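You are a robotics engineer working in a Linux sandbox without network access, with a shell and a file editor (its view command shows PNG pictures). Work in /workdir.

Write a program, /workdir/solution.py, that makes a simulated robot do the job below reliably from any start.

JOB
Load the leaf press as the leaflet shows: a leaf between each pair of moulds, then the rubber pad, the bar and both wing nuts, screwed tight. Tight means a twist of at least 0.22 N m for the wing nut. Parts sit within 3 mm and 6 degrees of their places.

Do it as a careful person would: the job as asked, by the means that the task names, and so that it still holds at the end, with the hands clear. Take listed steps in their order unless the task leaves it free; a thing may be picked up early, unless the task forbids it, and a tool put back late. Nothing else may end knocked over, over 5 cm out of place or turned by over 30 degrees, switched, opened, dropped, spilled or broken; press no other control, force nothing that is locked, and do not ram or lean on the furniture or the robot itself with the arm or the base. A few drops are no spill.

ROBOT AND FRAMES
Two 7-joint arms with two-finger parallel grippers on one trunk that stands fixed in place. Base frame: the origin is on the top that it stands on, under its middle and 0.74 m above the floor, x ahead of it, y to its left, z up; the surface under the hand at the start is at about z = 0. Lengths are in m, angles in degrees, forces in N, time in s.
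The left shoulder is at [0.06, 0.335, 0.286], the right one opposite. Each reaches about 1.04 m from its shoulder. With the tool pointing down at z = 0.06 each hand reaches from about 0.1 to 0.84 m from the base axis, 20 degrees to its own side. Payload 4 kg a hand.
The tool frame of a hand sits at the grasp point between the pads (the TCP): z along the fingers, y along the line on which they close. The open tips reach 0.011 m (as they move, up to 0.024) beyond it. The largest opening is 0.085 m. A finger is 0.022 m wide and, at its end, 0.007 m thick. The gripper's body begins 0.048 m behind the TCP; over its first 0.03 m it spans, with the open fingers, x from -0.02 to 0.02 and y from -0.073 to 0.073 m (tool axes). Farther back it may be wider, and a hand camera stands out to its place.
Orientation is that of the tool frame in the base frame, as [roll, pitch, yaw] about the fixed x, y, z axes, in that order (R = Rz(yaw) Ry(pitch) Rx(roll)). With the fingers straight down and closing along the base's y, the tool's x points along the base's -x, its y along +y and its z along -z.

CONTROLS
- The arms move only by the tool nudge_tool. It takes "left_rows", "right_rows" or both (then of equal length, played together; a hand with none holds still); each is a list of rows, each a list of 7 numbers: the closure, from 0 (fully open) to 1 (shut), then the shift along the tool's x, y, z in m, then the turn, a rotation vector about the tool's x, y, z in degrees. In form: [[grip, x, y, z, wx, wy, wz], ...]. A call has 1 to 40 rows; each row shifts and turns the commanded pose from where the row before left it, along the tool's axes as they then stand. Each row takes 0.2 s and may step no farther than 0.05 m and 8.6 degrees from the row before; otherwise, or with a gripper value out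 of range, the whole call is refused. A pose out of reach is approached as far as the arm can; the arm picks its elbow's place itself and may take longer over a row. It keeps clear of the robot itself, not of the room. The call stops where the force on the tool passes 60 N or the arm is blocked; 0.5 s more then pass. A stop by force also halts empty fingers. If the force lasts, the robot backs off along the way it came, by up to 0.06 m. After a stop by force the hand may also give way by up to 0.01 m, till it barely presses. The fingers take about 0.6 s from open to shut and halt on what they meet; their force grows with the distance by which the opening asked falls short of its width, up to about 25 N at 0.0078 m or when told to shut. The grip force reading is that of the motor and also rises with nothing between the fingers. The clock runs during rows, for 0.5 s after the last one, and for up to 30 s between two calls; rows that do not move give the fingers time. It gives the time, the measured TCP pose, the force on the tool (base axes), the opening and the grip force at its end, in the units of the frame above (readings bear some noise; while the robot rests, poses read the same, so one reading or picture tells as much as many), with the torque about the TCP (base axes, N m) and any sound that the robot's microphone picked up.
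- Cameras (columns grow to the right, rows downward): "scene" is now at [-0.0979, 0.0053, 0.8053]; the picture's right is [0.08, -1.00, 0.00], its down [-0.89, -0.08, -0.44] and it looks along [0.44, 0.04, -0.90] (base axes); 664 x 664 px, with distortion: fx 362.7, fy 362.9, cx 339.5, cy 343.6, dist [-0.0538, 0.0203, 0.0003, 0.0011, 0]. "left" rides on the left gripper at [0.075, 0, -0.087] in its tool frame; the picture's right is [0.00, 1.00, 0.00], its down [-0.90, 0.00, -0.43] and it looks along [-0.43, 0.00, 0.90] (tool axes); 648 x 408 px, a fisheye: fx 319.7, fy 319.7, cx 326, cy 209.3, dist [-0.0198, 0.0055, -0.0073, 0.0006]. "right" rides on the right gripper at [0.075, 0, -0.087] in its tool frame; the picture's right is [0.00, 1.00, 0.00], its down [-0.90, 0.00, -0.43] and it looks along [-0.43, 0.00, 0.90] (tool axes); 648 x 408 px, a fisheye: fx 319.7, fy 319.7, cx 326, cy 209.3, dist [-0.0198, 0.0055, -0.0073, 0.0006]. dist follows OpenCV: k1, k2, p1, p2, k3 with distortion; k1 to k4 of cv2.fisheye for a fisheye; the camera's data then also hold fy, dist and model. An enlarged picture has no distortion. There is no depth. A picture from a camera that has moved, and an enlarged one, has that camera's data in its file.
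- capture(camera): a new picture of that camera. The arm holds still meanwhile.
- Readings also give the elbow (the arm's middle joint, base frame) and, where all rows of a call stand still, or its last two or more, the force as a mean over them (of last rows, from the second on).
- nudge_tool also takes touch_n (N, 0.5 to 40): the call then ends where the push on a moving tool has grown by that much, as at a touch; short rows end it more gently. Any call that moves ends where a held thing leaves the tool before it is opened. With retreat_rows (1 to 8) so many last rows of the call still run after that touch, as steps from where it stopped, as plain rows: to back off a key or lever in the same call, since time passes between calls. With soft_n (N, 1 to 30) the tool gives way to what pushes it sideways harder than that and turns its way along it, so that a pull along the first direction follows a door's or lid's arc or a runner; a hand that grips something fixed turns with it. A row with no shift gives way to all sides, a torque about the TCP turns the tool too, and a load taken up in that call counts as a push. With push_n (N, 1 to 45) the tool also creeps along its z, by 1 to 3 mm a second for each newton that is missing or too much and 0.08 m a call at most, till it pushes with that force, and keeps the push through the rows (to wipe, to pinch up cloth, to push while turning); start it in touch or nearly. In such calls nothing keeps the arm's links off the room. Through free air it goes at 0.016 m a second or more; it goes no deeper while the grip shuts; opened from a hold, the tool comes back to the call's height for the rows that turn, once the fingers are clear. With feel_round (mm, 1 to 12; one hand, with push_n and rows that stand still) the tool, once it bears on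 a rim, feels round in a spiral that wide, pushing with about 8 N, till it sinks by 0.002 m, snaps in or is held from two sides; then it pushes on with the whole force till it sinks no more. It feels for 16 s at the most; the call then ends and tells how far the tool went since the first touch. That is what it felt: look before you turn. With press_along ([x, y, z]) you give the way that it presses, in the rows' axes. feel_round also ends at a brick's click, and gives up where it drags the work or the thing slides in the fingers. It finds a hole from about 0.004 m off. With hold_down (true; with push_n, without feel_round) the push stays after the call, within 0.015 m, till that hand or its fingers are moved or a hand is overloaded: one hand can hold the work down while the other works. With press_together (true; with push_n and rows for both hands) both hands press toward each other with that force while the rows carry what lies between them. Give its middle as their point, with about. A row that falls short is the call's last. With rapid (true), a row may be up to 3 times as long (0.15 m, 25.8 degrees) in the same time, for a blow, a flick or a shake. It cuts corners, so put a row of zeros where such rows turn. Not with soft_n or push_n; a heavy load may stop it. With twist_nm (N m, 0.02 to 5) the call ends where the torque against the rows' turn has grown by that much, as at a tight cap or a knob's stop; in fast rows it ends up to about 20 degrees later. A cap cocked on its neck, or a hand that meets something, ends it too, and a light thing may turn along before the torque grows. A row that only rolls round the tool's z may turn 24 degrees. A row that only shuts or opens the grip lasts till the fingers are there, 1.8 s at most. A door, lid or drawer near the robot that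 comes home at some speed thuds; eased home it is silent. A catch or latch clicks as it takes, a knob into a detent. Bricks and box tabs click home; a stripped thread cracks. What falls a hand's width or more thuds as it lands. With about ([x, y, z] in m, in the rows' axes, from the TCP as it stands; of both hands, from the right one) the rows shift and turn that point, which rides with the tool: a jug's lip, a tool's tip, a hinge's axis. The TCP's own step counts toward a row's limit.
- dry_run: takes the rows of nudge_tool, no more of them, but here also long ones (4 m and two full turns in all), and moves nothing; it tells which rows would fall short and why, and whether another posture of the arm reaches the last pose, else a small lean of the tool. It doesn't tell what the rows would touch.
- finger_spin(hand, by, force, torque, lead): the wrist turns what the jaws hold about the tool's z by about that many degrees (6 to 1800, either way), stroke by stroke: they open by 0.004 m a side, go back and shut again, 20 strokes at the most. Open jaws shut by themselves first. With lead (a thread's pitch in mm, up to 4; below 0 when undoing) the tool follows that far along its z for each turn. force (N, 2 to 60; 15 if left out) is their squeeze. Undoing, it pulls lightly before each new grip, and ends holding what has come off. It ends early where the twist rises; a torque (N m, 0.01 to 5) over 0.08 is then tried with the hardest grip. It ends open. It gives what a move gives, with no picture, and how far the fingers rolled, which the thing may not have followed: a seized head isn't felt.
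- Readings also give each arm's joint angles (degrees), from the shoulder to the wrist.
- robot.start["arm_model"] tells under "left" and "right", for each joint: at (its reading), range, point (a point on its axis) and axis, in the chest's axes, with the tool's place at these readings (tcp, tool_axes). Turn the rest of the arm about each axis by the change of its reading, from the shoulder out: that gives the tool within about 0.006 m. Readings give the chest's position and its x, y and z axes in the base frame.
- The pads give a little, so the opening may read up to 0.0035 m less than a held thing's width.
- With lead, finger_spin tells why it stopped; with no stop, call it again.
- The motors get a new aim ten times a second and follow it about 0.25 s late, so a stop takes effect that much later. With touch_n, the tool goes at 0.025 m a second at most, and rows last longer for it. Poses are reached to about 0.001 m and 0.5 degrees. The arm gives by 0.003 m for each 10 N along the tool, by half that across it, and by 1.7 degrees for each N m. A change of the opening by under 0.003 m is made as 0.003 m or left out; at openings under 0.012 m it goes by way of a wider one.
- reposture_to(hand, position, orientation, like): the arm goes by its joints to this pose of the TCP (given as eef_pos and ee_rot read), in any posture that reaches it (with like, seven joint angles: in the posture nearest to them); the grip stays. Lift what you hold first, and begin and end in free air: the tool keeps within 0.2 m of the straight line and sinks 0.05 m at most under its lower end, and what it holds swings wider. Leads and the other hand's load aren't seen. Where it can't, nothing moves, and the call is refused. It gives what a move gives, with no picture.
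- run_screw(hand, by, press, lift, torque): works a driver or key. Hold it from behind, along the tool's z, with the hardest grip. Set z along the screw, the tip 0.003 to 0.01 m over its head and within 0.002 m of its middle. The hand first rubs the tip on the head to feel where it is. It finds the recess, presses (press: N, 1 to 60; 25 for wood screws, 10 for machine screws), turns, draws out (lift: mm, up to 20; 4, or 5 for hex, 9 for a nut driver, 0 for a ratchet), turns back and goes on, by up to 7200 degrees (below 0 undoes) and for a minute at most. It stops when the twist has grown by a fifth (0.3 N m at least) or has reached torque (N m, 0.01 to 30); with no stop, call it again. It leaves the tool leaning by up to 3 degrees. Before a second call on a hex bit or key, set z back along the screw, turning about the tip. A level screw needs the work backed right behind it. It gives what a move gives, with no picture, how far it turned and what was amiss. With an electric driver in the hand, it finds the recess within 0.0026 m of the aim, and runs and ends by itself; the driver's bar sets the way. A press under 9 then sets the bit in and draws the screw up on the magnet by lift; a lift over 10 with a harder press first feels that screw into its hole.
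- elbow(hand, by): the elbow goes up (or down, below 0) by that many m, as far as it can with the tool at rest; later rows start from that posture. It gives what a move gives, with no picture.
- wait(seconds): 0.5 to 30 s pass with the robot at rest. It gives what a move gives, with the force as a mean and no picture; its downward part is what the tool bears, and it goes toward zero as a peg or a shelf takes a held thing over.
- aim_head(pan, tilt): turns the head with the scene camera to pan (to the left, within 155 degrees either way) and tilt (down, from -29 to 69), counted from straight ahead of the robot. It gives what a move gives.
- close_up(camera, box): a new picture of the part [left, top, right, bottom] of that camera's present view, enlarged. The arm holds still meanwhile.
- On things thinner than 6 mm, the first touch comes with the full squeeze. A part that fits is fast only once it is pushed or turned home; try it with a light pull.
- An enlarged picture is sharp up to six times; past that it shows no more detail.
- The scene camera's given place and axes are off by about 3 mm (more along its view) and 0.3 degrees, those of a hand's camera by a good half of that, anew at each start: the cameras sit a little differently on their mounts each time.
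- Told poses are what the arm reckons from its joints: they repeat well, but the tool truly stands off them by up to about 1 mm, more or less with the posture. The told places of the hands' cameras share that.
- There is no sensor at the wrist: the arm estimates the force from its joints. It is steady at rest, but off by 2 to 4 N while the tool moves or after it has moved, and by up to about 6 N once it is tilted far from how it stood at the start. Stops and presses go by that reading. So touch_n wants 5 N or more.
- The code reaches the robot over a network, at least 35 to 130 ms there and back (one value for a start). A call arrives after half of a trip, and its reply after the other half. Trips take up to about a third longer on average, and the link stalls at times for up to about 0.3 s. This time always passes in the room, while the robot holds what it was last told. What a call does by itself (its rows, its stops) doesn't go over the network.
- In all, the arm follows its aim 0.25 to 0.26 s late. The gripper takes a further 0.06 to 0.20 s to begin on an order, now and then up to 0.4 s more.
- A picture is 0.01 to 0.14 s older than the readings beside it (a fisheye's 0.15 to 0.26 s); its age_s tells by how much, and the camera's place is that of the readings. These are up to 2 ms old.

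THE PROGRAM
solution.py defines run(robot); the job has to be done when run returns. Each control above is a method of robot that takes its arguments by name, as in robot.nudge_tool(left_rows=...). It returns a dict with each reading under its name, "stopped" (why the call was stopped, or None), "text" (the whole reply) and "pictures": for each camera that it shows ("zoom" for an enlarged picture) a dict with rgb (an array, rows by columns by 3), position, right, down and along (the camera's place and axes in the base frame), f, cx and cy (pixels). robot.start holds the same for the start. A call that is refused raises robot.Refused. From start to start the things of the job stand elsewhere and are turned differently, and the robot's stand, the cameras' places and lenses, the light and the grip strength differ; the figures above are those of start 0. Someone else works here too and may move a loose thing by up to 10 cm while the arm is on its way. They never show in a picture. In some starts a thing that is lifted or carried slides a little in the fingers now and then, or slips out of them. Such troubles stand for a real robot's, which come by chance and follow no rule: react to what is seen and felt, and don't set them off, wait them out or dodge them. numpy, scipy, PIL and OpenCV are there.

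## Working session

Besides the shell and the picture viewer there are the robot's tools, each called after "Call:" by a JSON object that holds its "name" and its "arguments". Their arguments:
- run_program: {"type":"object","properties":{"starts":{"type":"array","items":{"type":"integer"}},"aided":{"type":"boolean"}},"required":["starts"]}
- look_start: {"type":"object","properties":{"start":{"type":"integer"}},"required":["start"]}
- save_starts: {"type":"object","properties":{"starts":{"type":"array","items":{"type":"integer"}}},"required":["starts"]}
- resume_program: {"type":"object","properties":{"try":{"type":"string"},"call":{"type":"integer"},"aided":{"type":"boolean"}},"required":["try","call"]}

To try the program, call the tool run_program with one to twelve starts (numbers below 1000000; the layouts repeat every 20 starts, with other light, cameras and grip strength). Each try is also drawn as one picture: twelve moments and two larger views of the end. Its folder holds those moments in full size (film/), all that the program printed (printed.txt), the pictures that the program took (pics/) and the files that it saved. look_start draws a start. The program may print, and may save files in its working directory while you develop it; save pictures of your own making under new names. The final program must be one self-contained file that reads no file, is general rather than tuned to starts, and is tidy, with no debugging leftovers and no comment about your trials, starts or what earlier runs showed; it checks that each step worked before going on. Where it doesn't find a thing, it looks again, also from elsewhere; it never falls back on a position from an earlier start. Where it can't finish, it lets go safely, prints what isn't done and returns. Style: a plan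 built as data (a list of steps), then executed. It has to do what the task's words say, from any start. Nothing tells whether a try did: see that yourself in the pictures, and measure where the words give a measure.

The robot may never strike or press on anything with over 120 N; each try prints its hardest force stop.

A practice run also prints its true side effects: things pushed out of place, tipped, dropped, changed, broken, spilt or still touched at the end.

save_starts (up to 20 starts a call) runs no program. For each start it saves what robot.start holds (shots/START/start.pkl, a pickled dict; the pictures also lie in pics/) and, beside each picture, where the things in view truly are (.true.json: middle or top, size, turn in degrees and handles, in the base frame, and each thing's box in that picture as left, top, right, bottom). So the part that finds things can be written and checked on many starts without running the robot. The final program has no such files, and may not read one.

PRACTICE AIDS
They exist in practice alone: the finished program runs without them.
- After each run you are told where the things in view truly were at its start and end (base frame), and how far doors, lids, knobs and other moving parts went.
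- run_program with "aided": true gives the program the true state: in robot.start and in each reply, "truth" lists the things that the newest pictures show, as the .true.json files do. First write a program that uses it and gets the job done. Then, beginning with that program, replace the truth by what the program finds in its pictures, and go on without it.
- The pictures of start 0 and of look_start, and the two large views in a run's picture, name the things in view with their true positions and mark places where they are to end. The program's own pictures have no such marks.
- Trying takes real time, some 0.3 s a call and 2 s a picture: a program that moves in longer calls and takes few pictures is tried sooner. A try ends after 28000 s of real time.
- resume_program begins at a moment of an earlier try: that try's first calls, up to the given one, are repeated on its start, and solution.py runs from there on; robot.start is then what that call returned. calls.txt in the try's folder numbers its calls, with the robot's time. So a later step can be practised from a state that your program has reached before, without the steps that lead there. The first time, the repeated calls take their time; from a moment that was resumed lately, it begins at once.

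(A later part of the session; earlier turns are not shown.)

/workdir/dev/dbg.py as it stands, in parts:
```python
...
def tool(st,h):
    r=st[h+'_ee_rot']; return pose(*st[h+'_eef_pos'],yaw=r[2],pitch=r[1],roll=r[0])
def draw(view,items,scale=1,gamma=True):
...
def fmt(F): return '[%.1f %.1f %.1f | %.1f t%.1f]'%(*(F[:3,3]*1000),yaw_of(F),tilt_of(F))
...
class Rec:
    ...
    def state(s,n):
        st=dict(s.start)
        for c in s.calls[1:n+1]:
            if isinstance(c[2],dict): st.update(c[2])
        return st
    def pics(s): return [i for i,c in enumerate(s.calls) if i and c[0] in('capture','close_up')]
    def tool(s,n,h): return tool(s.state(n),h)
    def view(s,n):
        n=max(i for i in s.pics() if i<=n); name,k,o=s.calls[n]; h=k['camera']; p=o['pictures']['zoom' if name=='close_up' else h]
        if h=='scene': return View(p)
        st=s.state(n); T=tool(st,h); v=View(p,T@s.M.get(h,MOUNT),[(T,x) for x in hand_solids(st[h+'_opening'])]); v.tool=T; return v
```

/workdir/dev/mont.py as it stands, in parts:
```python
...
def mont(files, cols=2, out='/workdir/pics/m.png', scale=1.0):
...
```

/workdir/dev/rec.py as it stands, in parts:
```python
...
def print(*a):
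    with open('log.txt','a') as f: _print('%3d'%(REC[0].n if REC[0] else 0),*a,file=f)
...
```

```bash
cd /workdir && cat dev/src/e_arm.py dev/src/f_planner.py
```

```text
# ---------------------------------------------------------------- the arms

UPPER_ARM, FOREARM, WRIST_TO_TCP = 0.4208, 0.3143, 0.3095
AT_REST = pose(yaw=180) @ DOWN


class Link:
    """The robot's controls, with its latest readings."""

    def __init__(self, robot):
        self.robot, self.readings = robot, dict(robot.start)

    def call(self, control, **arguments):
        reply = getattr(self.robot, control)(**arguments)
        self.readings.update(reply)
        return reply

    def picture(self, camera, box=None):
        if box is None:
            return self.call("capture", camera=camera)["pictures"][camera]
        return self.call("close_up", camera=camera, box=[float(v) for v in box])["pictures"]["zoom"]


class Reach:
    """What an arm can do with its elbow up.

    A stance is the wrist's bearing, distance and height from the shoulder, the tool's
    lean and its twist. Blending stances gives paths that keep within the joints' ranges.
    """

    def __init__(self, shoulder):
        self.shoulder = np.asarray(shoulder)

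    def stance(self, tool):
        wrist = moved(tool, [0, 0, -WRIST_TO_TCP]) - self.shoulder
        bearing = np.degrees(np.arctan2(wrist[1], wrist[0]))
        local = (pose(yaw=-bearing) @ tool)[:3, :3]
        lean = unit(np.cross([0, 0, -1], local[:, 2])) * np.degrees(np.arccos(min(-local[2, 2], 1)))
        upright = AT_REST[:3, :3].T @ Rotation.from_rotvec(-lean, degrees=True).as_matrix() @ local
        return np.array([bearing, np.hypot(*wrist[:2]), wrist[2], *lean[:2], yaw_of(upright)])

    def tool(self, stance):
        bearing, radius, height, lean_x, lean_y, twist = stance
        lean = pose(x=radius, z=height)
        lean[:3, :3] = Rotation.from_rotvec([lean_x, lean_y, 0], degrees=True).as_matrix()
        return pose(*self.shoulder, yaw=bearing) @ lean @ AT_REST @ pose(z=WRIST_TO_TCP, yaw=twist)

    def joints(self, tool):
        """Joint angles, each counted about its link or about the arm's left."""
        bearing, radius, height, *_, twist = self.stance(tool)
        span = np.hypot(radius, height)
        elbow = np.arccos(np.clip((span ** 2 - UPPER_ARM ** 2 - FOREARM ** 2) / (2 * UPPER_ARM * FOREARM), -1, 1))
        lift = np.arctan2(radius, height) - np.arctan2(FOREARM * np.sin(elbow), UPPER_ARM + FOREARM * np.cos(elbow))
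        lift, elbow = np.degrees([lift, elbow])
        hand = inverse(pose(yaw=bearing, pitch=lift + elbow)) @ tool @ pose(yaw=180)
        roll = wrapped(np.degrees(np.arctan2(hand[1, 2], hand[0, 2])), 180)
        hand = pose(yaw=-roll) @ hand
        bend = np.degrees(np.arctan2(hand[0, 2], hand[2, 2]))
        spin = twist + wrapped(yaw_of(pose(pitch=-bend) @ hand) - twist)
        return np.array([bearing, lift, 0.0, elbow, roll, bend, spin])

    def margin(self, tool):
        """Degrees by which the hardest-pressed joint stays within its range."""
        _, _, _, elbow, _, bend, spin = self.joints(tool)
        return min(3 * (145 - elbow), elbow - 15, 117 - abs(bend), 175 - abs(spin))


class Arm:
    """One arm with its gripper and its camera."""

    def __init__(self, link, side):
        self.link, self.side = link, side
        self.outward = 1 if side == "left" else -1
        joints = link.readings["arm_model"][side]["point"]
        self.reach = Reach(np.add(link.readings["chest position"], [*joints[0][:2], joints[1][2]]))
        self.lens = link.readings["pictures"][side]
        self.mount, self.closure = MOUNT, 0.0
        self.parking = self.reach.tool([min(0, 10 * self.outward), 0.42, 0.36, 0, 0, 0])

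    def reading(self, name):
        return self.link.readings[f"{self.side}_{name}"]

    @property
    def tool(self):
        roll, pitch, yaw = self.reading("ee_rot")
        return pose(*self.reading("eef_pos"), yaw, pitch, roll)

    @property
    def opening(self):
        return self.reading("opening")

    def rows_through(self, frames, pace):
        rows, at = [], self.tool
        for goal in frames:
            shift, turn = goal[:3, 3] - at[:3, 3], turn_between(at, goal)
            count = int(max(np.linalg.norm(shift) / pace, np.linalg.norm(turn) / 8.4) + 0.999)
            for k in range(count):
                axes = at[:3, :3] @ Rotation.from_rotvec(turn * k / count, degrees=True).as_matrix()
                rows.append([self.closure, *(axes.T @ shift / count), *(turn / count)])
            at = goal if count else at
        return rows

    def play(self, rows, **options):
        """Run rows; returns why they were stopped, or None."""
        for first in range(0, len(rows), 40):
            chunk = np.array(rows[first:first + 40], float).tolist()
            stopped = self.link.call("nudge_tool", **{f"{self.side}_rows": chunk}, **options)["stopped"]
            if stopped:
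                return stopped
        return None

    def move(self, *frames, pace=0.045, **options):
        return self.play(self.rows_through(frames, pace), **options)

    def steer(self, goal, pace=0.015):
        """Move to a pose in free air and correct until the readings bear it out."""
        self.move(goal, pace=pace)
        for _ in range(4):
            error = (goal - self.tool)[:3, 3]
            if np.linalg.norm(error) < 0.45 * MM:
                break
            self.move(pose(*(-0.3 * error)) @ goal)

    def press_down(self, force, rows, **options):
        down = self.tool[:3, :3].T @ [0, 0, -1]
        return self.play(rows, push_n=force, press_along=down.tolist(), **options)

    def still(self, count=1):
        return [[self.closure, 0, 0, 0, 0, 0, 0]] * count

    def set_opening(self, opening):
        self.closure = float(np.clip(1 - opening / WIDEST, 0, 1))
        self.play(self.still(2))

    def settle(self):
        self.link.call("wait", seconds=0.5)

    def reposture(self, tool):
        mirror = self.outward * np.array([-1, 1, 1, 1, 1, 1, 1])
        like = self.reach.joints(tool) * np.where(np.arange(7) % 2, 1, mirror)
        angles = Rotation.from_matrix(tool[:3, :3]).as_euler("xyz", degrees=True)
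        return self.link.call("reposture_to", hand=self.side, position=tool[:3, 3].tolist(),
                              orientation=angles.tolist(), like=like.tolist())["stopped"]

    def viewpoint(self, point, distance, yaw, lean=0.0):
        """The tool's pose from which the camera looks at a point from this far."""
        attitude = pose(yaw=yaw) @ DOWN @ pose(pitch=lean)
        return pose(*(point - moved(attitude @ self.mount, [0, 0, distance]))) @ attitude

    def look(self, around=None, radius=0.05, hidden_by=()):
        """A view from the hand's camera, enlarged round a point if one is given."""
        camera, box = self.tool @ self.mount, None
        if around is not None:
            local = moved(inverse(camera), around)
            box = box_round(self.lens, project(self.lens, local), radius / np.linalg.norm(local))
        own = [(self.tool, solid) for solid in hand_solids(self.opening)]
        return View(self.link.picture(self.side, box), camera, own + list(hidden_by))

    def calibrate(self):
        """Find how the camera sits on the hand from where it sees the open fingers."""
        view = View(self.link.picture(self.side, [166, 200, 486, 400]), MOUNT)
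        pads, _ = fit(PADS, np.eye(4), [view], (0, 1, 2), reach=5 * MM, stiffness=0.001)
        pads, support = fit(PADS, pads, [view], (0, 1, 2))
        if support > 0.6:
            self.mount = inverse(pads) @ MOUNT
        return support


def box_round(lens_data, pixel, angle):
    size = np.array(lens_data["rgb"].shape[1::-1])
    half = min(lens_data["f"] * angle, size.min() / 2)
    middle = np.clip(pixel, half, size - half)
    return [*(middle - half), *(middle + half)]
# ---------------------------------------------------------------- choosing grips and routes

class Obstacles:
    """Solids, each with the frame it stands in, to measure clearances against."""

    def __init__(self, solids):
        normals = [solid.normals @ frame[:3, :3].T for frame, solid in solids]
        self.offsets = np.hstack([solid.offsets + turned @ frame[:3, 3]
                                  for (frame, solid), turned in zip(solids, normals)])
        self.first = np.cumsum([0] + [len(turned) for turned in normals[:-1]])
        self.normals = np.vstack(normals)

    def gaps(self, tools, balls):
        """The least gap to each solid of balls that ride on a tool through these frames."""
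        least = np.inf
        for tool in tools:
            depth = self.normals @ moved(tool, balls[:, :3]).T - self.offsets[:, None]
            least = np.minimum(least, (np.maximum.reduceat(depth, self.first) - balls[:, 3]).min(1))
        return least


def part_balls(kind, frame):
    """Points over the underside of a part."""
    along = np.linspace(-0.5, 0.5, int(kind.length / 0.008) + 2) * kind.length
    points = [(x, y * kind.width, 0) for x in along for y in np.linspace(-0.5, 0.5, 5)]
    return np.c_[moved(frame, points), np.zeros(len(points))]


@dataclass(eq=False)
class Grip:
    """Where the tool stands in a part's axes, how wide it holds, and how awkward that is."""
    tool: np.ndarray
    width: float
    slack: float
    cost: float

    @property
    def opening(self):
        return min(self.width + self.slack, WIDEST)

    @property
    def release(self):
        return min(self.width + 5 * MM, WIDEST)


def grips_across(turn, width, tip, leans, offsets=(0,), cost=0.0, slacks=(12, 5)):
    """Grips on a level part with the finger tips `tip` over its underside (all in mm)."""
    grips = []
    for flip, lean, offset, slack in itertools.product((0, 180), leans, offsets, slacks):
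        corner = 9 * abs(np.sin(np.radians(lean)))
        tips = pose(z=(tip + corner) * MM, yaw=turn + flip) @ pose(x=offset * MM) @ DOWN @ pose(pitch=lean)
        grips.append(Grip(tips @ pose(z=-tip_reach(width * MM)), width * MM, slack * MM,
                          cost + (lean / 20) ** 2 + abs(offset) / 10 + 0.5 * (slack < 8)))
    return grips


LEANS = (0, 12, -12, 24, -24, 34, -34)
GRIPS = {
    LOWER: grips_across(90, 80, 5.5, LEANS, slacks=[5]) + grips_across(0, 44, 5.5, LEANS, (0, 14, -14), 0.3),
    UPPER: grips_across(90, 80, 3, LEANS, slacks=[5]) + grips_across(0, 44, 3, LEANS, (0, 14, -14), 0.3),
    LEAF: grips_across(0, 27, -3.5, (0, 12, -12)),
    PAD: grips_across(0, 40, 1.5, LEANS),
    BAR: grips_across(0, 40, 2.5, LEANS),
}


@dataclass(eq=False)
class Transfer:
    """A way to take a part and to put it down."""
    arm: Arm
    part: Part
    grip: Grip
    place: np.ndarray
    cost: float

    @property
    def pick(self):
        return self.part.frame @ self.grip.tool


def strain(arm, tool, obstacles, opening):
    """The cost of lowering a hand to a pose: high near joint limits and obstacles."""
    margin = min(arm.reach.margin(tool), arm.reach.margin(raised(tool, 0.07)))
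    if margin < 4:
        return np.inf
    gaps = obstacles.gaps([raised(tool, height) for height in (0, 0.02, 0.045)], hand_balls(opening)) / MM
    if gaps.min() < 0.3:
        return np.inf
    return (max(0, 40 - margin) / 20) ** 2 + np.sum(np.maximum(0, 7 - gaps) ** 2) / 25


def best_transfer(arms, part, places, obstacles):
    """The cheapest way to bring a part to one of the places (frame, cost), or None."""
    best = None
    for grip, arm in itertools.product(sorted(GRIPS[part.kind], key=lambda g: g.cost), arms):
        if best and grip.cost >= best.cost:
            break
        crossing = max(0.0, -arm.outward * part.frame[1, 3]) / 0.04
        taking = grip.cost + crossing ** 2 + strain(arm, part.frame @ grip.tool, obstacles, grip.opening)
        for place, extra in places:
            if taking + extra < (best.cost if best else np.inf):
                cost = taking + extra + strain(arm, place @ grip.tool, obstacles, grip.release)
                if cost < (best.cost if best else np.inf):
                    best = Transfer(arm, part, grip, place, cost)
    return best


def route(reach, start, goal, obstacles, balls):
    """Frames that lead up, across and down to a goal, as low as is safe."""
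    wanted = min(0.02, obstacles.gaps([start, goal], balls).min() - MM)
    best = (-np.inf, None)
    for rise, tuck in itertools.product((0, 0.02, 0.04, 0.07, 0.11, 0.16), (0, 0.05, 0.11)):
        top = min(max(start[2, 3], goal[2, 3]), 0.2) + rise
        a, b = (reach.stance(raised(end, max(0, top - end[2, 3]))) for end in (start, goal))
        shares = np.linspace(0, 1, int(np.max(np.abs(b - a) / [4, 0.035, 0.035, 7, 7, 7.5])) + 2)
        stances = a + shares[:, None] * (b - a)
        stances[:, 1] -= np.clip(stances[:, 1] - 0.28, 0, tuck) * np.sin(np.pi * shares)
        path = [reach.tool(stance) for stance in stances]
        gap = obstacles.gaps(path, balls).min()
        if gap >= wanted:
            return path + [goal]
        if gap > best[0] + MM:
            best = (gap, path + [goal])
    return best[1]
```

```bash
cd /workdir && cat dev/src/g_bench.py dev/src/h_steps.py dev/x3.py dev/rec.py dev/build.sh
```

```text
# ---------------------------------------------------------------- knowing the bench

class Bench:
    """The robot at its bench: what lies where, and how to move and look round it."""

    def __init__(self, robot):
        self.link = Link(robot)
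        self.arms = [Arm(self.link, side) for side in ("left", "right")]
        self.press = self.leaflet = None
        self.loose, self.placed = [], []

    def parts(self, kind):
        return [part for part in self.loose if part.kind is kind]

    def solids(self, but=None):
        fixed = [(self.press, solid) for solid in PRESS_SOLIDS + ROOM_SOLIDS]
        fixed += [(np.eye(4), solid) for solid in ROBOT_SOLIDS] + [(self.leaflet, LEAFLET_SOLID)]
        return fixed + [solid for part in self.loose + self.placed if part is not but for solid in part.solids]

    def stack_solids(self, but=None):
        return [solid for part in self.placed if part is not but for solid in part.solids]

    def other(self, arm):
        return self.arms[arm is self.arms[0]]

    # Moving

    def travel(self, arm, goal, load=None, alone=True):
        """Take a hand, with the part that it holds in its axes, to a pose in free air."""
        if alone:
            self.park(self.other(arm))
        balls = hand_balls(round(max(arm.opening, WIDEST * (1 - arm.closure)), 3))
        if load is not None:
            balls = np.vstack([balls, part_balls(load.kind, load.frame)])
        if arm.move(*route(arm.reach, arm.tool, goal, Obstacles(self.solids()), balls)):
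            raise Trouble(f"the {arm.side} hand was stopped on its way")
        arm.settle()
        if np.linalg.norm(arm.tool[:3, 3] - goal[:3, 3]) > 0.01:
            raise Trouble(f"the {arm.side} hand fell short")

    def park(self, arm):
        if np.linalg.norm(arm.tool[:3, 3] - arm.parking[:3, 3]) > 0.02:
            arm.closure = 0.0
            self.travel(arm, arm.parking, alone=False)
            if abs(arm.reading("joint angles")[2]) > 10:
                arm.reposture(arm.parking)
                arm.settle()

    # Looking

    def get_ready(self):
        for arm in self.arms:
            arm.reposture(arm.parking)
            arm.settle()
            arm.calibrate()
        for pan, tilt in ((0, 62), (25, 55), (-25, 55)):
            self.link.call("aim_head", pan=pan, tilt=tilt)
            scene = View(self.link.picture("scene"))
            self.press = find_press(scene)
            self.leaflet = None if self.press is None else find_leaflet(scene, self.press)
            if self.leaflet is not None:
                break
        else:
            raise Trouble("the press and its leaflet are not to be seen")
        arm, views = self.arms[0], []
        for y in (0.095, -0.095):
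            point = moved(self.press, [0, y, PLATE_TOP])
            self.travel(arm, arm.viewpoint(point, 0.21, 180 - 40 * np.sign(y)))
            views.append(arm.look(point, 0.085))
        for reach in (12 * MM, 6 * MM):
            self.press, _ = fit(PRESS_SHAPE, self.press, views, FLAT, reach, stiffness=0.001)
        self.press, support = best_fit(PRESS_SHAPE, self.press, views, FLAT)
        print("press", fmt(self.press), support)
        self.survey()

    def survey(self):
        """Find all loose parts anew, with the arms out of the way."""
        for arm in self.arms:
            self.park(arm)
        scene = View(self.link.picture("scene"))
        leaflet = find_leaflet(scene, self.press)
        self.leaflet = self.leaflet if leaflet is None else leaflet
        sightings = []
        for arm in self.arms:
            zone = self.press @ pose(y=arm.outward * 0.28)
            box = box_round(scene.picture, scene.project(zone[:3, 3]), 0.37)
            sightings += [(View(self.link.picture("scene", box)), zone), (arm.look(), zone)]
        self.loose = []
        for kind in (LOWER, UPPER, LEAF, RACK, PAD, BAR):
            views = [(scene, self.press)] if kind in (PAD, BAR) else sightings
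            hits = [hit for view, zone in views for hit in find_parts(kind, view, zone, (0.3, 0.34))
                    if not self.is_placed(kind, hit[1])]
            missing = kind.count - sum(part.kind is kind for part in self.placed)
            self.loose += [Part(kind, frame) for _, frame in distinct(kind, hits)[:missing]]
            print(kind.name, [fmt(p.frame) for p in self.parts(kind)])

    def is_placed(self, kind, frame):
        return any(part.kind is kind and gap_between(part.frame, frame) < 0.03 for part in self.placed)

    def anchor(self, view, hidden_by=()):
        """Where the press stands as this view has it, which cancels the arm's own error."""
        view.hidden_by += self.stack_solids() + list(hidden_by)
        frame, support = fit(PRESS_SHAPE, self.press, [view], LEVEL, 2.5 * MM)
        print("  anchor", fmt(inverse(self.press) @ frame), "%.2f" % support)
        return frame
# ---------------------------------------------------------------- taking and putting down

@dataclass(eq=False)
class Hold:
    """A part in a hand. Its frame is in the tool's axes."""
    arm: Arm
    kind: Kind
    frame: np.ndarray
    grip: Grip

    @property
    def part(self):
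        return Part(self.kind, self.arm.tool @ self.frame)

    def tool_for(self, place):
        return place @ inverse(self.frame)

    def check(self):
        if self.arm.opening < self.grip.width - 4 * MM or self.arm.reading("grip_force") < 8:
            raise Trouble(f"the {self.kind.name} is not in the fingers")

    def measure(self, view):
        """See how the part sits in the fingers now."""
        self.check()
        frame, support = fit(self.kind.shape, self.part.frame, [view], FREE, 2.5 * MM)
        print("  in hand", fmt(inverse(self.part.frame) @ frame), "%.2f" % support)
        if support < 0.6:
            raise Trouble(f"the {self.kind.name} has slid in the fingers")
        self.frame = inverse(self.arm.tool) @ frame

    def let_go(self):
        arm = self.arm
        arm.set_opening(self.grip.release)
        arm.move(raised(arm.tool, 0.02), pace=0.007)
        arm.move(raised(arm.tool, 0.04))
        arm.settle()


def choose(bench, parts, places):
    transfers = [best_transfer(bench.arms, part, places, Obstacles(bench.solids(but=part))) for part in parts]
    if not any(transfers):
        raise Trouble("no part of that kind is found where it can be gripped")
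    return min(filter(None, transfers), key=lambda transfer: transfer.cost)


def fetch(bench, kind, places):
    """Pick up a part for one of the places; returns the hold and the place that suits it."""
    transfer = choose(bench, bench.parts(kind), places)
    arm, part, grip = transfer.arm, transfer.part, transfer.grip
    print(" ", arm.side, "grip %.0f lean %.0f cost %.1f" % (grip.width / MM, tilt_of(grip.tool @ DOWN), transfer.cost))
    arm.closure = 1 - grip.opening / WIDEST
    bench.travel(arm, raised(transfer.pick, 0.06 if kind.length < 0.1 else 0.12))
    view = arm.look(part.frame[:3, 3], 0.07) if kind.length < 0.1 else arm.look()
    old = part.frame
    for reach in (10 * MM, 3 * MM):
        part.frame, support = fit(kind.shape, part.frame, [view], FLAT, reach, stiffness=0.002)
    print("  sighted", fmt(inverse(old) @ part.frame), "%.2f" % support)
    if support < 0.65:
        raise Trouble(f"the {kind.name} is no longer where it was")
    arm.steer(raised(transfer.pick, 0.025))
    if arm.move(transfer.pick, pace=0.004, touch_n=8):
        raise Trouble(f"the fingers met something on the way to the {kind.name}")
    arm.set_opening(grip.width - 0.012)
    hold = Hold(arm, kind, inverse(arm.tool) @ part.frame, grip)
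    hold.frame[1, 3] = 0
    hold.check()
    bench.loose.remove(part)
    arm.move(raised(arm.tool, 0.035), pace=0.012)
    hold.check()
    return hold, transfer.place


def lower(arm, goal, free):
    """Go down to a pose, gently once within `free` of it, and feel for the way in if need be."""
    arm.steer(raised(goal, free))
    stopped = arm.move(raised(goal, -3 * MM), pace=1.2 * MM, touch_n=9)
    print("  lowered", bool(stopped), (arm.tool - goal)[:3, 3] / MM, arm.reading("ft_force"))
    if arm.tool[2, 3] - goal[2, 3] > 2.2 * MM:
        stopped = arm.press_down(10, arm.still(2), feel_round=4)
        print("  felt", stopped, (arm.tool - goal)[:3, 3] / MM, arm.reading("ft_force"), arm.link.readings["text"][:400])
    return arm.tool[2, 3] - goal[2, 3]


def either_way(frame):
    return [(frame @ pose(yaw=flip), 0.0) for flip in (0, 180)]


def confirm(bench, kind, place, view, freedom=FREE):
    frame, support = best_fit(kind.shape, place, [view], freedom)
    error = inverse(place) @ frame
    print("  placed", fmt(error), "%.2f" % support)
    bench.placed.append(Part(kind, pose(*frame[:2, 3], place[2, 3], yaw_of(frame))))


def below(bench, kind, place):
    return min((part for part in bench.placed if part.kind is kind), key=lambda p: gap_between(p.frame, place))


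def seat_lower_mould(bench, spot):
    hold, place = fetch(bench, LOWER, either_way(bench.press @ spot))
    arm, spot = hold.arm, inverse(bench.press) @ place
    bench.travel(arm, raised(hold.tool_for(place), 0.045), hold)
    view = arm.look(raised(place, 0.03)[:3, 3], 0.085)
    hold.measure(view)
    lower(arm, MISS() @ hold.tool_for(place), 0.006)
    hold.let_go()
    confirm(bench, LOWER, place, arm.look(place[:3, 3], 0.075))


def sight_mould(view, mould, hold, hidden=()):
    view.hidden_by += hold.part.solids + list(hidden)
    frame, support = fit(LOWER.shape, mould.frame, [view], FLAT, 2.5 * MM)
    print("  mould", fmt(inverse(mould.frame) @ frame), "%.2f" % support)
    return frame


def lay_leaf(bench, spot):
    mould = below(bench, LOWER, bench.press @ spot)
    places = [(frame @ pose(z=0.0185 + 0.016 * abs(np.sin(np.radians(roll))), roll=roll), abs(roll) / 10)
              for frame, _ in either_way(mould.frame) for roll in (0, 4, -4, 7, -7)]
    hold, place = fetch(bench, LEAF, places)
    arm, spot = hold.arm, inverse(mould.frame) @ place
    bench.travel(arm, raised(hold.tool_for(place), 0.04), hold)
    view = arm.look(raised(place, 0.02)[:3, 3], 0.065)
    hold.measure(view)
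    seen = sight_mould(view, mould, hold)
    goal = hold.tool_for(seen @ spot)
    arm.move(raised(goal, 0.006), pace=0.015)
    stopped = arm.move(goal, pace=1.5 * MM, touch_n=6)
    if not stopped:
        arm.steer(goal)
    print("  lowered", bool(stopped), (arm.tool - goal)[:3, 3] / MM, arm.reading("ft_force"))
    hold.let_go()
    confirm(bench, LEAF, raised(seen, 0.0125), arm.look(place[:3, 3], 0.06).greens(), FLAT)


def cap_with_upper_mould(bench, spot):
    mould = below(bench, LOWER, bench.press @ spot)
    hold, place = fetch(bench, UPPER, either_way(raised(mould.frame, LOWER.height)))
    arm, spot = hold.arm, inverse(mould.frame) @ place
    bench.travel(arm, raised(hold.tool_for(place), 0.06), hold)
    view = arm.look(raised(place, 0.035)[:3, 3], 0.085)
    hold.measure(view)
    place = sight_mould(view, mould, hold) @ spot
    lower(arm, MISS() @ MISS() @ hold.tool_for(place), 0.011)
    hold.let_go()
    confirm(bench, UPPER, place, arm.look(place[:3, 3], 0.075))


def thread_strip(bench, kind, spot):
    hold, place = fetch(bench, kind, either_way(bench.press @ spot))
    arm, helper = hold.arm, bench.other(hold.arm)
    above = STUD_TOP - place[2, 3] + 0.008
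    bench.travel(arm, raised(hold.tool_for(place), above + 0.01), hold)
    arm.steer(raised(hold.tool_for(place), above))
    end = moved(bench.press, [0, helper.outward * STUD_Y[0], STUD_TOP])
    bench.travel(helper, pose(0.02, helper.outward * 0.09, 0.04) @ pose(*end, yaw=180) @ DOWN, alone=False)
    views = [arm.look(), helper.look(raised(pose(*end), -0.02)[:3, 3], 0.07)]
    frame, support = best_fit(kind.shape, hold.part.frame, views, FREE)
    print("  in hand", fmt(inverse(hold.part.frame) @ frame), turn_between(hold.part.frame, frame), "%.2f" % support)
    for view in views:
        bench.anchor(view, [(frame, solid) for solid in kind.solids])
    hold.frame = inverse(arm.tool) @ frame
    goal = hold.tool_for(place)
    lower(arm, raised(goal, above - 0.016), 0.012)
    helper.look(raised(pose(*end), -0.02)[:3, 3], 0.07)
    stopped = arm.move(raised(goal, 0.003), pace=0.003, touch_n=12)
    print("  slid", bool(stopped), (arm.tool - goal)[:3, 3] / MM, arm.reading("ft_force"))
    lower(arm, goal, 0.003)
    hold.let_go()
    confirm(bench, kind, place, helper.look(raised(pose(*end), -0.02)[:3, 3], 0.07))
    bench.park(helper)
_n=[0]
def MISS():
    _n[0]+=1; k=_n[0]
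    if k<=4: return pose(*np.array([(0,2),(2,0),(-1.5,1.8),(1.8,-1.5)][k-1])*MM)
    return pose(*np.array([(0,1.6),(1.6,0),(-1.1,1.1),(0.6,-0.6)][(k-5)//2%4])*MM)
def save(bench):
    pickle.dump(([a.mount for a in bench.arms],bench.press,bench.leaflet,[(p.kind.name,p.frame) for p in bench.loose],[(p.kind.name,p.frame) for p in bench.placed]),open('state.pkl','wb'))
def run(robot):
    bench=Bench(robot); bench.get_ready()
    for act in (seat_lower_mould,lay_leaf,cap_with_upper_mould):
        for y in SEAT_Y:
            print(act.__name__,y)
            try: act(bench,pose(0,y,PLATE_TOP))
            except Trouble as e:
                print('TROUBLE',e); bench.survey(); act(bench,pose(0,y,PLATE_TOP))
            save(bench)
    print('pad'); thread_strip(bench,PAD,pose(z=0.042,yaw=90)); save(bench)
    print('bar'); thread_strip(bench,BAR,pose(z=0.051,yaw=90)); save(bench)
    for a in bench.arms: bench.park(a)
import pickle, traceback
np.set_printoptions(precision=2,suppress=True,linewidth=170)
def fmt(F): return '[%.1f %.1f %.1f | %.1f t%.1f]'%(*(F[:3,3]*1000),yaw_of(F),tilt_of(F))
class Recorder:
    def __init__(s,robot):
        s.robot=robot; s.start=robot.start; s.Refused=robot.Refused; s.n=0; s.f=open('rec.pkl','wb'); s.dump(dict(robot.start))
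    def dump(s,o): pickle.dump(o,s.f); s.f.flush()
    def __getattr__(s,name):
        def call(**k):
            s.n+=1
            try: o=getattr(s.robot,name)(**k)
            except s.Refused as e: s.dump((name,k,str(e))); raise
            s.dump((name,k,dict(o))); return o
        return call
_print=print; _out=[]; REC=[None]
def print(*a):
    with open('log.txt','a') as f: _print('%3d'%(REC[0].n if REC[0] else 0),*a,file=f)
_run=run
def run(robot):
    REC[0]=Recorder(robot)
    try: _run(REC[0])
    except Exception: print(traceback.format_exc()); _print(traceback.format_exc()[-300:])
#!/bin/bash
# usage: dev/build.sh [experiment.py]
cd /workdir
python3 - "$@" <<'P'
import glob,sys
parts=[open(f).read().strip('\n') for f in sorted(glob.glob('dev/src/*.py'))+sys.argv[1:]]
open('solution.py','w').write('\n\n\n'.join(parts)+'\n')
P
python3 -m py_compile solution.py && wc -l solution.py
```

```bash
cd /workdir && cat dev/dbg.py dev/mont.py dev/t_scene.py; ls runs/009_start10 runs/009_start8; cat runs/009_start10/log.txt | tail -60
```

```text
import sys,pickle,glob,json,time
sys.path.insert(0,'/workdir/dev')
from mont import mont
for _f in sorted(glob.glob('/workdir/dev/src/*.py')): exec(compile(open(_f).read(),_f,'exec'))
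np.set_printoptions(precision=2,suppress=True,linewidth=170)
STARTS=[0,1,2,3,5,7,9,10,15,17,18,19]
def data(s): return pickle.load(open(f'/workdir/runs/005_start{s}/data.pkl','rb'))
def start(s): return pickle.load(open(f'/workdir/shots/{s}/start.pkl','rb'))
def loadpic(f):
    f=f.replace('.png','').replace('.json',''); d=json.load(open(f+'.json')); d['rgb']=np.ascontiguousarray(cv2.imread(f+'.png')[...,::-1]); return d
def tool(st,h):
    r=st[h+'_ee_rot']; return pose(*st[h+'_eef_pos'],yaw=r[2],pitch=r[1],roll=r[0])
def draw(view,items,scale=1,gamma=True):
    im=view.rgb[...,::-1]
    if gamma: im=255*(im/255)**(np.log(0.55)/np.log(np.clip(np.median(im)/255,0.05,0.9)))
    im=cv2.resize(np.ascontiguousarray(im).astype(np.uint8),None,fx=scale,fy=scale,interpolation=cv2.INTER_CUBIC)
    for shape,frame in items:
        p,t,w=shape.outline(frame,view.eye,view.hidden_by)
        if len(p)==0: continue
        for u in (view.project(moved(frame,p))+0.5)*scale-0.5:
            x,y=int(round(u[0])),int(round(u[1]))
            if 0<=x<im.shape[1] and 0<=y<im.shape[0]: im[y,x]=(255,0,255) 
    return im
def fmt(F): return '[%.1f %.1f %.1f | %.1f t%.1f]'%(*(F[:3,3]*1000),yaw_of(F),tilt_of(F))
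def tune(make, P, free, items, iters=5, width=0.8*MM, verbose=True):
    """items: list of [views, frame, freedom]; refine shape params (dict, mm) jointly"""
    P=dict(P)
    for it in range(iters):
        S=make(**P); D=[]
        for k in free:
            for e in (0.002,-0.002):
                S2=make(**{**P,k:P[k]+e})
                if len(S2.points)==len(S.points): break
            D.append((S2.points-S.points)/e)
        A=np.eye(len(free))*1e-3; b=np.zeros(len(free)); ss=n=0
        for item in items:
            views,F,fr=item
            F,sup=fit(S,F,views,fr,reach=width*1.5); item[1]=F
            Js,Ks,E,W=[],[],[],[]
            for v in views:
                p,t,w=S.outline(F,v.eye,v.hidden_by)
                from scipy.spatial import cKDTree
                idx=cKDTree(np.c_[S.points,S.tangents*1e-3]).query(np.c_[p,t*1e-3])[1]
                px,ac,off,cl,sh,sc=edge_offsets(v,moved(F,p),t@F[:3,:3].T,width)
                Js.append(np.einsum('knj,nj->nk',[v.project(moved(nudged(F,1e-5*np.eye(6)[k]),p))-px for k in fr],ac)/1e-5)
                Ks.append(np.einsum('knj,nj->nk',[v.project(moved(F,p+0.01*d[idx]))-px for d in D],ac)/0.01)
                E.append(off); W.append(w*sh*cl/(1+(off/max(0.5*width*sc,0.7))**2))
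            J,K,E,W=np.vstack(Js),np.vstack(Ks),np.hstack(E),np.sqrt(np.hstack(W))
            J=J*W[:,None];K=K*W[:,None];E=E*W
            Kp=K-J@np.linalg.lstsq(J,K,rcond=None)[0]
            A+=Kp.T@Kp; b+=Kp.T@E; ss+=E@E; n+=W@W
        st=np.linalg.solve(A,b)
        for k,d in zip(free,st): P[k]+=float(np.clip(d,-1,1))
        if verbose and it in (0,iters-1): print('rms px %.3f'%np.sqrt(ss/n),{k:round(P[k],2) for k in free})
    return P
def hand_views(s, tags):
    D=data(s); M={}
    for l in D['log']:
        if l['tag']=='fingers':
            T=tool(l['st'],l['hand']); F,sup=fit(PADS,T,[View(l['pic'],T@MOUNT)],(0,1,2),reach=5*MM,stiffness=0.001)
            F,sup=fit(PADS,F,[View(l['pic'],T@MOUNT)],(0,1,2)); assert sup>0.8,(s,sup)
            M[l['hand']]=inverse(F)@T@MOUNT
    out=[]
    for l in D['log']:
        if l['tag'] in tags:
            if l['hand']=='scene': out.append((View(l['pic']),None,l))
            else:
                T=tool(l['st'],l['hand']); out.append((View(l['pic'],T@M[l['hand']]),T,l))
    return out,D['truth']
def nearest(truth,name,p):
    return min((t for t in truth if t['name']==name),key=lambda t:np.hypot(*(np.array(t['centre'][:2])-p[:2])))
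def log(run): return pickle.load(open(f'/workdir/runs/{run}/log.pkl','rb'))
def lview(l): return View(l['pic'],l['frame'],[] if l['tool'] is None else [(l['tool'],s) for s in hand_solids(l['opening'])])
NAME={LOWER:'lower mould',UPPER:'upper mould',LEAF:'leaf blank',PAD:'rubber pad',BAR:'press bar',NUT:'wing nut'}
def things(s):
    out=[]
    for c in ('scene','left','right'):
        for t in json.load(open(f'/workdir/shots/{s}/pics/000_{c}.true.json'))['things']:
            if not any(t['centre']==o['centre'] for o in out): out.append(t)
    return out
def true_parts(T):
    P=[]
    for k,n in NAME.items():
        for t in T:
            if t['name']==n:
                F=pose(*t['centre'][:2],k.rest,yaw=t['yaw']+(90 if k.count==4 else 0))
                P.append(Part(k,F@NUT_ON_SIDE if t['tilt']>45 else F))
    L=[p.frame for p in P if p.kind is LEAF]
    if L: P.append(Part(RACK,pose(*np.mean([F[:2,3] for F in L],0),yaw=yaw_of(L[0])+90)))
    return P
class Rec:
    def __init__(s,run):
        s.calls=[]; f=open(f'/workdir/runs/{run}/rec.pkl','rb')
        try:
            while True: s.calls.append(pickle.load(f))
        except EOFError: pass
        s.start=s.calls[0]; s.M={}
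        for i,c in enumerate(s.calls[1:],1):
            if c[0]=='close_up' and c[1]['box']==[166,200,486,400] and c[1]['camera'] not in s.M:
                v=View(c[2]['pictures']['zoom'],MOUNT); p,_=fit(PADS,np.eye(4),[v],(0,1,2),reach=5*MM,stiffness=0.001); p,_=fit(PADS,p,[v],(0,1,2)); s.M[c[1]['camera']]=inverse(p)@MOUNT
    def state(s,n):
        st=dict(s.start)
        for c in s.calls[1:n+1]:
            if isinstance(c[2],dict): st.update(c[2])
        return st
    def pics(s): return [i for i,c in enumerate(s.calls) if i and c[0] in('capture','close_up')]
    def tool(s,n,h): return tool(s.state(n),h)
    def view(s,n):
        n=max(i for i in s.pics() if i<=n); name,k,o=s.calls[n]; h=k['camera']; p=o['pictures']['zoom' if name=='close_up' else h]
        if h=='scene': return View(p)
        st=s.state(n); T=tool(st,h); v=View(p,T@s.M.get(h,MOUNT),[(T,x) for x in hand_solids(st[h+'_opening'])]); v.tool=T; return v
import sys, cv2, numpy as np
def mont(files, cols=2, out='/workdir/pics/m.png', scale=1.0):
    ims=[cv2.imread(f) if isinstance(f,str) else f for f in files]
    if scale!=1: ims=[cv2.resize(i,None,fx=scale,fy=scale,interpolation=cv2.INTER_AREA) for i in ims]
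    H=max(i.shape[0] for i in ims); W=max(i.shape[1] for i in ims)
    rows=(len(ims)+cols-1)//cols
    M=np.zeros((rows*H,cols*W,3),np.uint8)
    for k,i in enumerate(ims):
        if i.ndim==2: i=cv2.cvtColor(i,cv2.COLOR_GRAY2BGR)
        i=i.copy()
        if isinstance(files[k],str): cv2.putText(i,files[k].split('/')[-1][:-4],(3,12),0,0.4,(0,255,255),1)
        M[k//cols*H:k//cols*H+i.shape[0],k%cols*W:k%cols*W+i.shape[1]]=i
    cv2.imwrite(out,M)
if __name__=='__main__':
    mont(sys.argv[3:],int(sys.argv[1]),scale=float(sys.argv[2]))
exec(open('/workdir/dev/dbg.py').read())
NAME={LOWER:'lower mould',UPPER:'upper mould',LEAF:'leaf blank',PAD:'rubber pad',BAR:'press bar'}
ims=[]; tints={}
for s in STARTS:
    vs,tr=hand_views(s,['scene','scene_l','scene_r','nut']); t0=time.time()
    full,L,R=[v for v,_,_ in vs[:3]]
    press=find_press(full); lf=find_leaflet(full,press); out=[]; items=[(LEAFLET_FACE,lf@LEAFLET_LEAN)] if lf is not None else []
    known=[(press,x) for x in PRESS_SOLIDS[:2]+STUDS]+([(lf,LEAFLET_SOLID)] if lf is not None else [])
    for kind,v,zone,half in ((LOWER,L,press@pose(y=0.3),0.3),(LEAF,L,press@pose(y=0.3),0.3),(UPPER,R,press@pose(y=-0.3),0.3),(PAD,full,press,(0.33,0.45)),(BAR,full,press,(0.33,0.45)),(RACK,full,press@pose(y=0.2),0.35)):
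        fs=find_parts(kind,v,zone,half); e=[]
        for F in fs:
            items.append((kind.face,F)); known+=Part(kind,F).solids
            if kind in NAME:
                t=nearest(tr,NAME[kind],F[:3,3]); e.append('%.0f/%.0f'%(np.hypot(*(F[:2,3]-t['centre'][:2]))*1000,abs(wrapped(yaw_of(F)-t['yaw']-(90 if kind.count>1 else 0),180))))
        out.append(kind.name[:3]+str(len(fs))+':'+','.join(e))
    sp=specks(R,press@pose(y=-0.3),0.32,known)
    out.append('specks '+','.join('%.0f'%(np.hypot(*(p[:2]-nearest(tr,'wing nut',p)['centre'][:2]))*1000) for p in sp))
    t1=time.time()
    for (v,T,l),t in zip(vs[3:],[t for t in tr if t['name']=='wing nut']):
        F,sup=find_nut(v,np.array(t['centre'])+0.005); out.append('N%d/%d %.2f'%(tilt_of(F),t['tilt'],sup))
    print(s,' '.join(out),'%.1fs %.1fs'%(t1-t0,time.time()-t1))
    ims.append(draw(full,items)[130:480,130:550])
mont(ims,4)
runs/009_start10:
calls.txt
film
film.png
log.txt
pics
printed.txt
rec.pkl
solution.py
state.pkl

runs/009_start8:
calls.txt
film
film.png
log.txt
pics
printed.txt
rec.pkl
solution.py
state.pkl
left_joint angles: [1.6, 15.0, 2.4, 83.6, -0.8, 81.5, 0.7]
left_elbow: [0.169, 0.3318, 0.6921]
right_eef_pos: [0.3378, -0.0727, 0.0477]
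right_ee_rot: [179.6, 12.5, 88.6]
rig
246   placed [-0.4 -0.0 0.6 | -0.3 t1.2] 0.99
246 cap_with_upper_mould 0.033
246   right grip 44 lean 12 cost 1.7
249   sighted [-3.8 -0.2 0.0 | 0.3 t0.0] 0.98
260   in hand [-0.4 -0.1 1.2 | 0.0 t0.4] 0.84
260   mould [-0.3 -0.4 0.0 | -0.4 t0.0] 0.97
266   lowered True [0.17 0.09 9.15] [-0.8, 1.2, -2.7]
267   felt stopped in row 2 (right hand): it sank and bears again, or is held from two sides; the commanded pose is now the measured one [ 1.77 -2.71  1.15] [0.5, 1.4, -1.7] time_s: 448.5
left_eef_pos: [0.4799, 0.3291, 0.3356]
left_ee_rot: [179.9, 0.1, 0.1]
left_ft_force: [1.4, 0.8, -0.4]
left_mean force: [1.47, 0.85, -0.36]
left_torque: [0.07, 0.35, -0.12]
left_opening: 0.0853
left_grip_force: 0.0
left_joint angles: [1.6, 15.0, 2.4, 83.6, -0.8, 81.5, 0.7]
left_elbow: [0.169, 0.332, 0.692]
right_eef_pos: [0.3323, 0.0572, 0.0566]
right_ee_rot: [179.9, 12.3, -179.9]
rig
272   placed [-1.1 -0.4 1.5 | 0.0 t0.6] 0.96
272 cap_with_upper_mould -0.033
272   right grip 44 lean 24 cost 2.4
276   sighted [-3.6 -0.6 0.0 | -0.1 t0.0] 0.93
284   in hand [0.1 -0.0 0.6 | 0.1 t0.2] 0.97
284   mould [-0.6 -1.2 0.0 | -0.1 t0.0] 0.95
289   lowered True [-0.17  0.7   0.63] [-1.5, -0.3, -1.9]
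294   placed [-1.9 0.3 0.9 | 0.0 t0.5] 0.95
294 pad
294   left grip 40 lean 12 cost 1.8
301   sighted [-5.1 -3.8 0.0 | 0.1 t0.0] 0.95
316   in hand [-0.0 -0.4 -1.4 | -0.1 t2.4] [ 2.36 -0.64 -0.08] 0.80
316   anchor [-0.8 -1.3 -1.9 | -0.2 t0.0] 0.84
316   anchor [0.5 1.1 -1.1 | -0.3 t0.0] 0.65
318   lowered False [-0.73 -0.33 -2.22] [0.6, 1.1, -0.9]
320   slid True [-0.43 -0.13 18.58] [0.9, 1.0, 0.1]
323   lowered False [-0.13 -0.33 -0.82] [-3.6, 0.6, 3.0]
328   placed [0.5 1.5 1.1 | -0.2 t1.4] 0.89
330 bar
330   right grip 40 lean 0 cost 0.8
337   sighted [-4.9 -1.4 0.0 | 0.1 t0.0] 0.97
339 Traceback (most recent call last):
  File "solution.py", line 1242, in run
    try: _run(REC[0])
         ~~~~^^^^^^^^
  File "solution.py", line 1218, in run
    print('bar'); thread_strip(bench,BAR,pose(z=0.051,yaw=90)); save(bench)
                  ~~~~~~~~~~~~^^^^^^^^^^^^^^^^^^^^^^^^^^^^^^^^
  File "solution.py", line 1177, in thread_strip
    hold, place = fetch(bench, kind, either_way(bench.press @ spot))
                  ~~~~~^^^^^^^^^^^^^^^^^^^^^^^^^^^^^^^^^^^^^^^^^^^^^
  File "solution.py", line 1088, in fetch
    raise Trouble(f"the fingers met something on the way to the {kind.name}")
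<run_path>.Trouble: the fingers met something on the way to the bar
```

```bash
cd /workdir && grep -v -E "^(left|right|rig)_?" runs/009_start8/log.txt | cut -c1-170 | head -70; cat > /tmp/v.py <<'E'
exec(open('/workdir/dev/dbg.py').read())
R=Rec('009_start10'); print(R.pics()[-8:])
for i in range(330,len(R.calls)):
    c=R.calls[i]; print(i,c[0],{k:(v if 'rows' not in k else len(v)) for k,v in c[1].items()}, c[2]['stopped'], fmt(tool(R.state(i),'right')), R.state(i)['right_ft_force'], R.state(i)['time_s'])
ims=[draw(R.view(n),[]) for n in R.pics()[-4:]]
mont(ims,2)
E
python3 /tmp/v.py
```

```text
 14 press [288.0 23.8 0.0 | 0.1 t0.0] 0.7797452221646071
 23 lower mould ['[343.4 287.4 0.0 | 177.0 t0.0]', '[227.2 277.9 0.0 | 9.0 t0.0]', '[164.6 394.4 0.0 | 154.1 t0.0]', '[285.4 376.9 0.0 | 31.7 t0.0]']
 23 upper mould ['[177.3 -188.9 0.0 | 161.5 t0.0]', '[339.3 -313.6 0.0 | 168.9 t0.0]', '[209.1 -336.5 0.0 | 169.6 t0.0]', '[321.0 -210.3 0.0 | 54.8 t0.0]']
 23 leaf ['[434.5 197.5 18.0 | 1.9 t0.0]', '[433.3 253.8 18.0 | -0.5 t0.0]', '[432.8 309.9 18.0 | -1.6 t0.0]', '[432.6 365.6 18.0 | 0.8 t0.0]']
 23 rack ['[433.4 280.9 0.0 | 90.8 t0.0]']
 23 rubber pad ['[185.8 47.1 0.0 | 88.9 t0.0]']
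 23 bar ['[405.2 -8.8 0.0 | 86.7 t0.0]']
 23 seat_lower_mould 0.099
 23   left grip 80 lean 12 cost 1.9
 26   sighted [1.2 -0.5 0.0 | -0.1 t0.0] 0.93
 37   in hand [0.0 -0.1 0.1 | -0.0 t0.2] 0.94
 42   lowered True [ 0.11 -0.17  3.39] [-2.9, 0.7, 0.6]
 43   felt stopped in row 2 (left hand): it sank and bears again, or is held from two sides; the commanded pose is now the measured one [ 0.71 -1.47 -1.61] [-0.6, 0.6, 0.
 48   placed [-0.3 -0.7 0.2 | 0.0 t0.2] 0.97
 48 seat_lower_mould -0.099
 48   left grip 44 lean 12 cost 3.8
 51   sighted [-1.5 1.0 0.0 | 0.3 t0.0] 0.92
 62   in hand [-0.3 -0.1 0.1 | 0.1 t0.3] 0.90
 68   lowered True [ 0.14 -0.16  3.74] [-0.7, 1.6, 1.1]
 69   felt stopped in row 2 (left hand): it sank and bears again, or is held from two sides; the commanded pose is now the measured one [-3.16  1.24  0.44] [-1.9, -2.7, 1
 74   placed [-0.7 0.1 -0.1 | 1.0 t0.1] 0.92
 74 seat_lower_mould 0.033
 74   left grip 44 lean 24 cost 3.6
 77   sighted [-1.6 0.3 0.0 | 0.3 t0.0] 0.89
 82 TROUBLE the lower mould is not in the fingers
 89 lower mould ['[325.1 274.4 0.0 | 9.4 t0.0]', '[164.7 394.1 0.0 | 154.2 t0.0]']
 89 upper mould ['[177.3 -188.9 0.0 | 161.5 t0.0]', '[339.3 -313.7 0.0 | 168.9 t0.0]', '[209.1 -336.5 0.0 | 169.6 t0.0]', '[321.0 -210.3 0.0 | 54.8 t0.0]']
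 89 leaf ['[434.0 197.7 18.0 | 0.3 t0.0]', '[433.6 253.5 18.0 | 1.7 t0.0]', '[432.8 309.5 18.0 | 1.2 t0.0]', '[432.6 365.6 18.0 | 1.0 t0.0]']
 89 rack ['[433.4 280.9 0.0 | 90.8 t0.0]']
 89 rubber pad ['[185.8 47.2 0.0 | 88.9 t0.0]']
 89 bar ['[405.2 -8.8 0.0 | 86.7 t0.0]']
 89   left grip 80 lean 12 cost 1.9
 92   sighted [-1.3 1.2 0.0 | 0.1 t0.0] 0.96
103   in hand [-0.0 -0.1 0.2 | -0.1 t0.4] 0.97
109   lowered True [ 0.84 -0.7   0.03] [-2.4, 0.5, 1.0]
114   placed [-0.9 1.3 0.2 | 0.1 t0.2] 0.97
114 seat_lower_mould -0.033
114   left grip 44 lean 34 cost 6.5
117   sighted [2.6 0.1 0.0 | -0.1 t0.0] 0.95
128   in hand [1.4 -0.2 -0.8 | -0.5 t1.0] 0.44
128 TROUBLE the lower mould has slid in the fingers
135 lower mould ['[297.6 -20.8 0.0 | 177.9 t0.0]']
135 upper mould ['[177.3 -188.9 0.0 | 161.5 t0.0]', '[339.3 -313.6 0.0 | 168.9 t0.0]', '[209.1 -336.5 0.0 | 169.6 t0.0]', '[321.0 -210.3 0.0 | 54.8 t0.0]']
135 leaf ['[434.6 197.5 18.0 | 2.0 t0.0]', '[433.7 253.4 18.0 | 2.0 t0.0]', '[432.8 309.4 18.0 | 1.3 t0.0]', '[432.6 365.6 18.0 | 0.9 t0.0]']
135 rack ['[435.0 276.8 0.0 | 91.1 t0.0]']
135 rubber pad ['[185.8 47.2 0.0 | 88.9 t0.0]']
135 bar ['[405.2 -8.8 0.0 | 86.7 t0.0]']
135 Traceback (most recent call last):
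  File "solution.py", line 1213, in run
    try: act(bench,pose(0,y,PLATE_TOP))
         ~~~^^^^^^^^^^^^^^^^^^^^^^^^^^^
  File "solution.py", line 1130, in seat_lower_mould
    hold.measure(view)
    ~~~~~~~~~~~~^^^^^^
  File "solution.py", line 1054, in measure
    raise Trouble(f"the {self.kind.name} has slid in the fingers")
<run_path>.Trouble: the lower mould has slid in the fingers

During handling of the above exception, another exception occurred:

Traceback (most recent call last):
  File "solution.py", line 1242, in run
    try: _run(REC[0])
         ~~~~^^^^^^^^
  File "solution.py", line 1215, in run
    print('TROUBLE',e); bench.survey(); act(bench,pose(0,y,PLATE_TOP))
                                        ~~~^^^^^^^^^^^^^^^^^^^^^^^^^^^
  File "solution.py", line 1126, in seat_lower_mould
    hold, place = fetch(bench, LOWER, either_way(bench.press @ spot))
                  ~~~~~^^^^^^^^^^^^^^^^^^^^^^^^^^^^^^^^^^^^^^^^^^^^^^
[284, 294, 301, 315, 316, 319, 328, 337]
330 wait {'seconds': 0.5} None [473.1 -403.0 336.2 | -9.9 t179.9] [-2.5, 1.3, 0.7] 549.4
331 nudge_tool {'left_rows': 20} None [473.1 -402.9 336.1 | -9.9 t179.9] [-2.5, 1.4, 0.6] 554.1
332 wait {'seconds': 0.5} None [473.1 -402.9 336.1 | -9.9 t179.9] [-2.7, 1.5, 0.6] 555.3
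333 reposture_to {'hand': 'left', 'position': [0.47989999999999994, 0.3297, 0.33629999999999993], 'orientation': [180.0, 1.2722218725854067e-14, -1.2722218725854067e-14], 'like': [-0.0, 15.03280402772501, 0.0, 83.45662851506707, 0.0, 81.51056745720794, 0.0]} None [473.1 -402.9 336.1 | -9.9 t179.9] [-2.6, 1.4, 0.6] 556.7
334 wait {'seconds': 0.5} None [473.1 -402.9 336.1 | -9.9 t179.9] [-2.5, 1.4, 0.6] 557.8
335 nudge_tool {'right_rows': 18} None [458.5 -16.6 144.7 | -81.6 t179.8] [-1.3, 1.5, 1.3] 562.1
336 wait {'seconds': 0.5} None [458.4 -16.7 145.2 | -81.5 t179.8] [-1.3, 1.5, 0.8] 563.2
337 capture {'camera': 'right'} None [458.4 -16.7 145.2 | -81.5 t179.8] [-1.3, 1.5, 0.8] 563.2
338 nudge_tool {'right_rows': 7} None [460.3 -21.2 50.5 | -81.5 t179.8] [-2.2, 1.3, 0.0] 565.5
339 nudge_tool {'right_rows': 7, 'touch_n': 8} stopped in row 7 (right hand): the force on the tool changed by as much as was asked; the commanded pose now lies on the row's line, as far along as the tool got [462.0 -20.9 35.9 | -81.1 t179.8] [-1.6, 0.1, 1.6] 567.5
```

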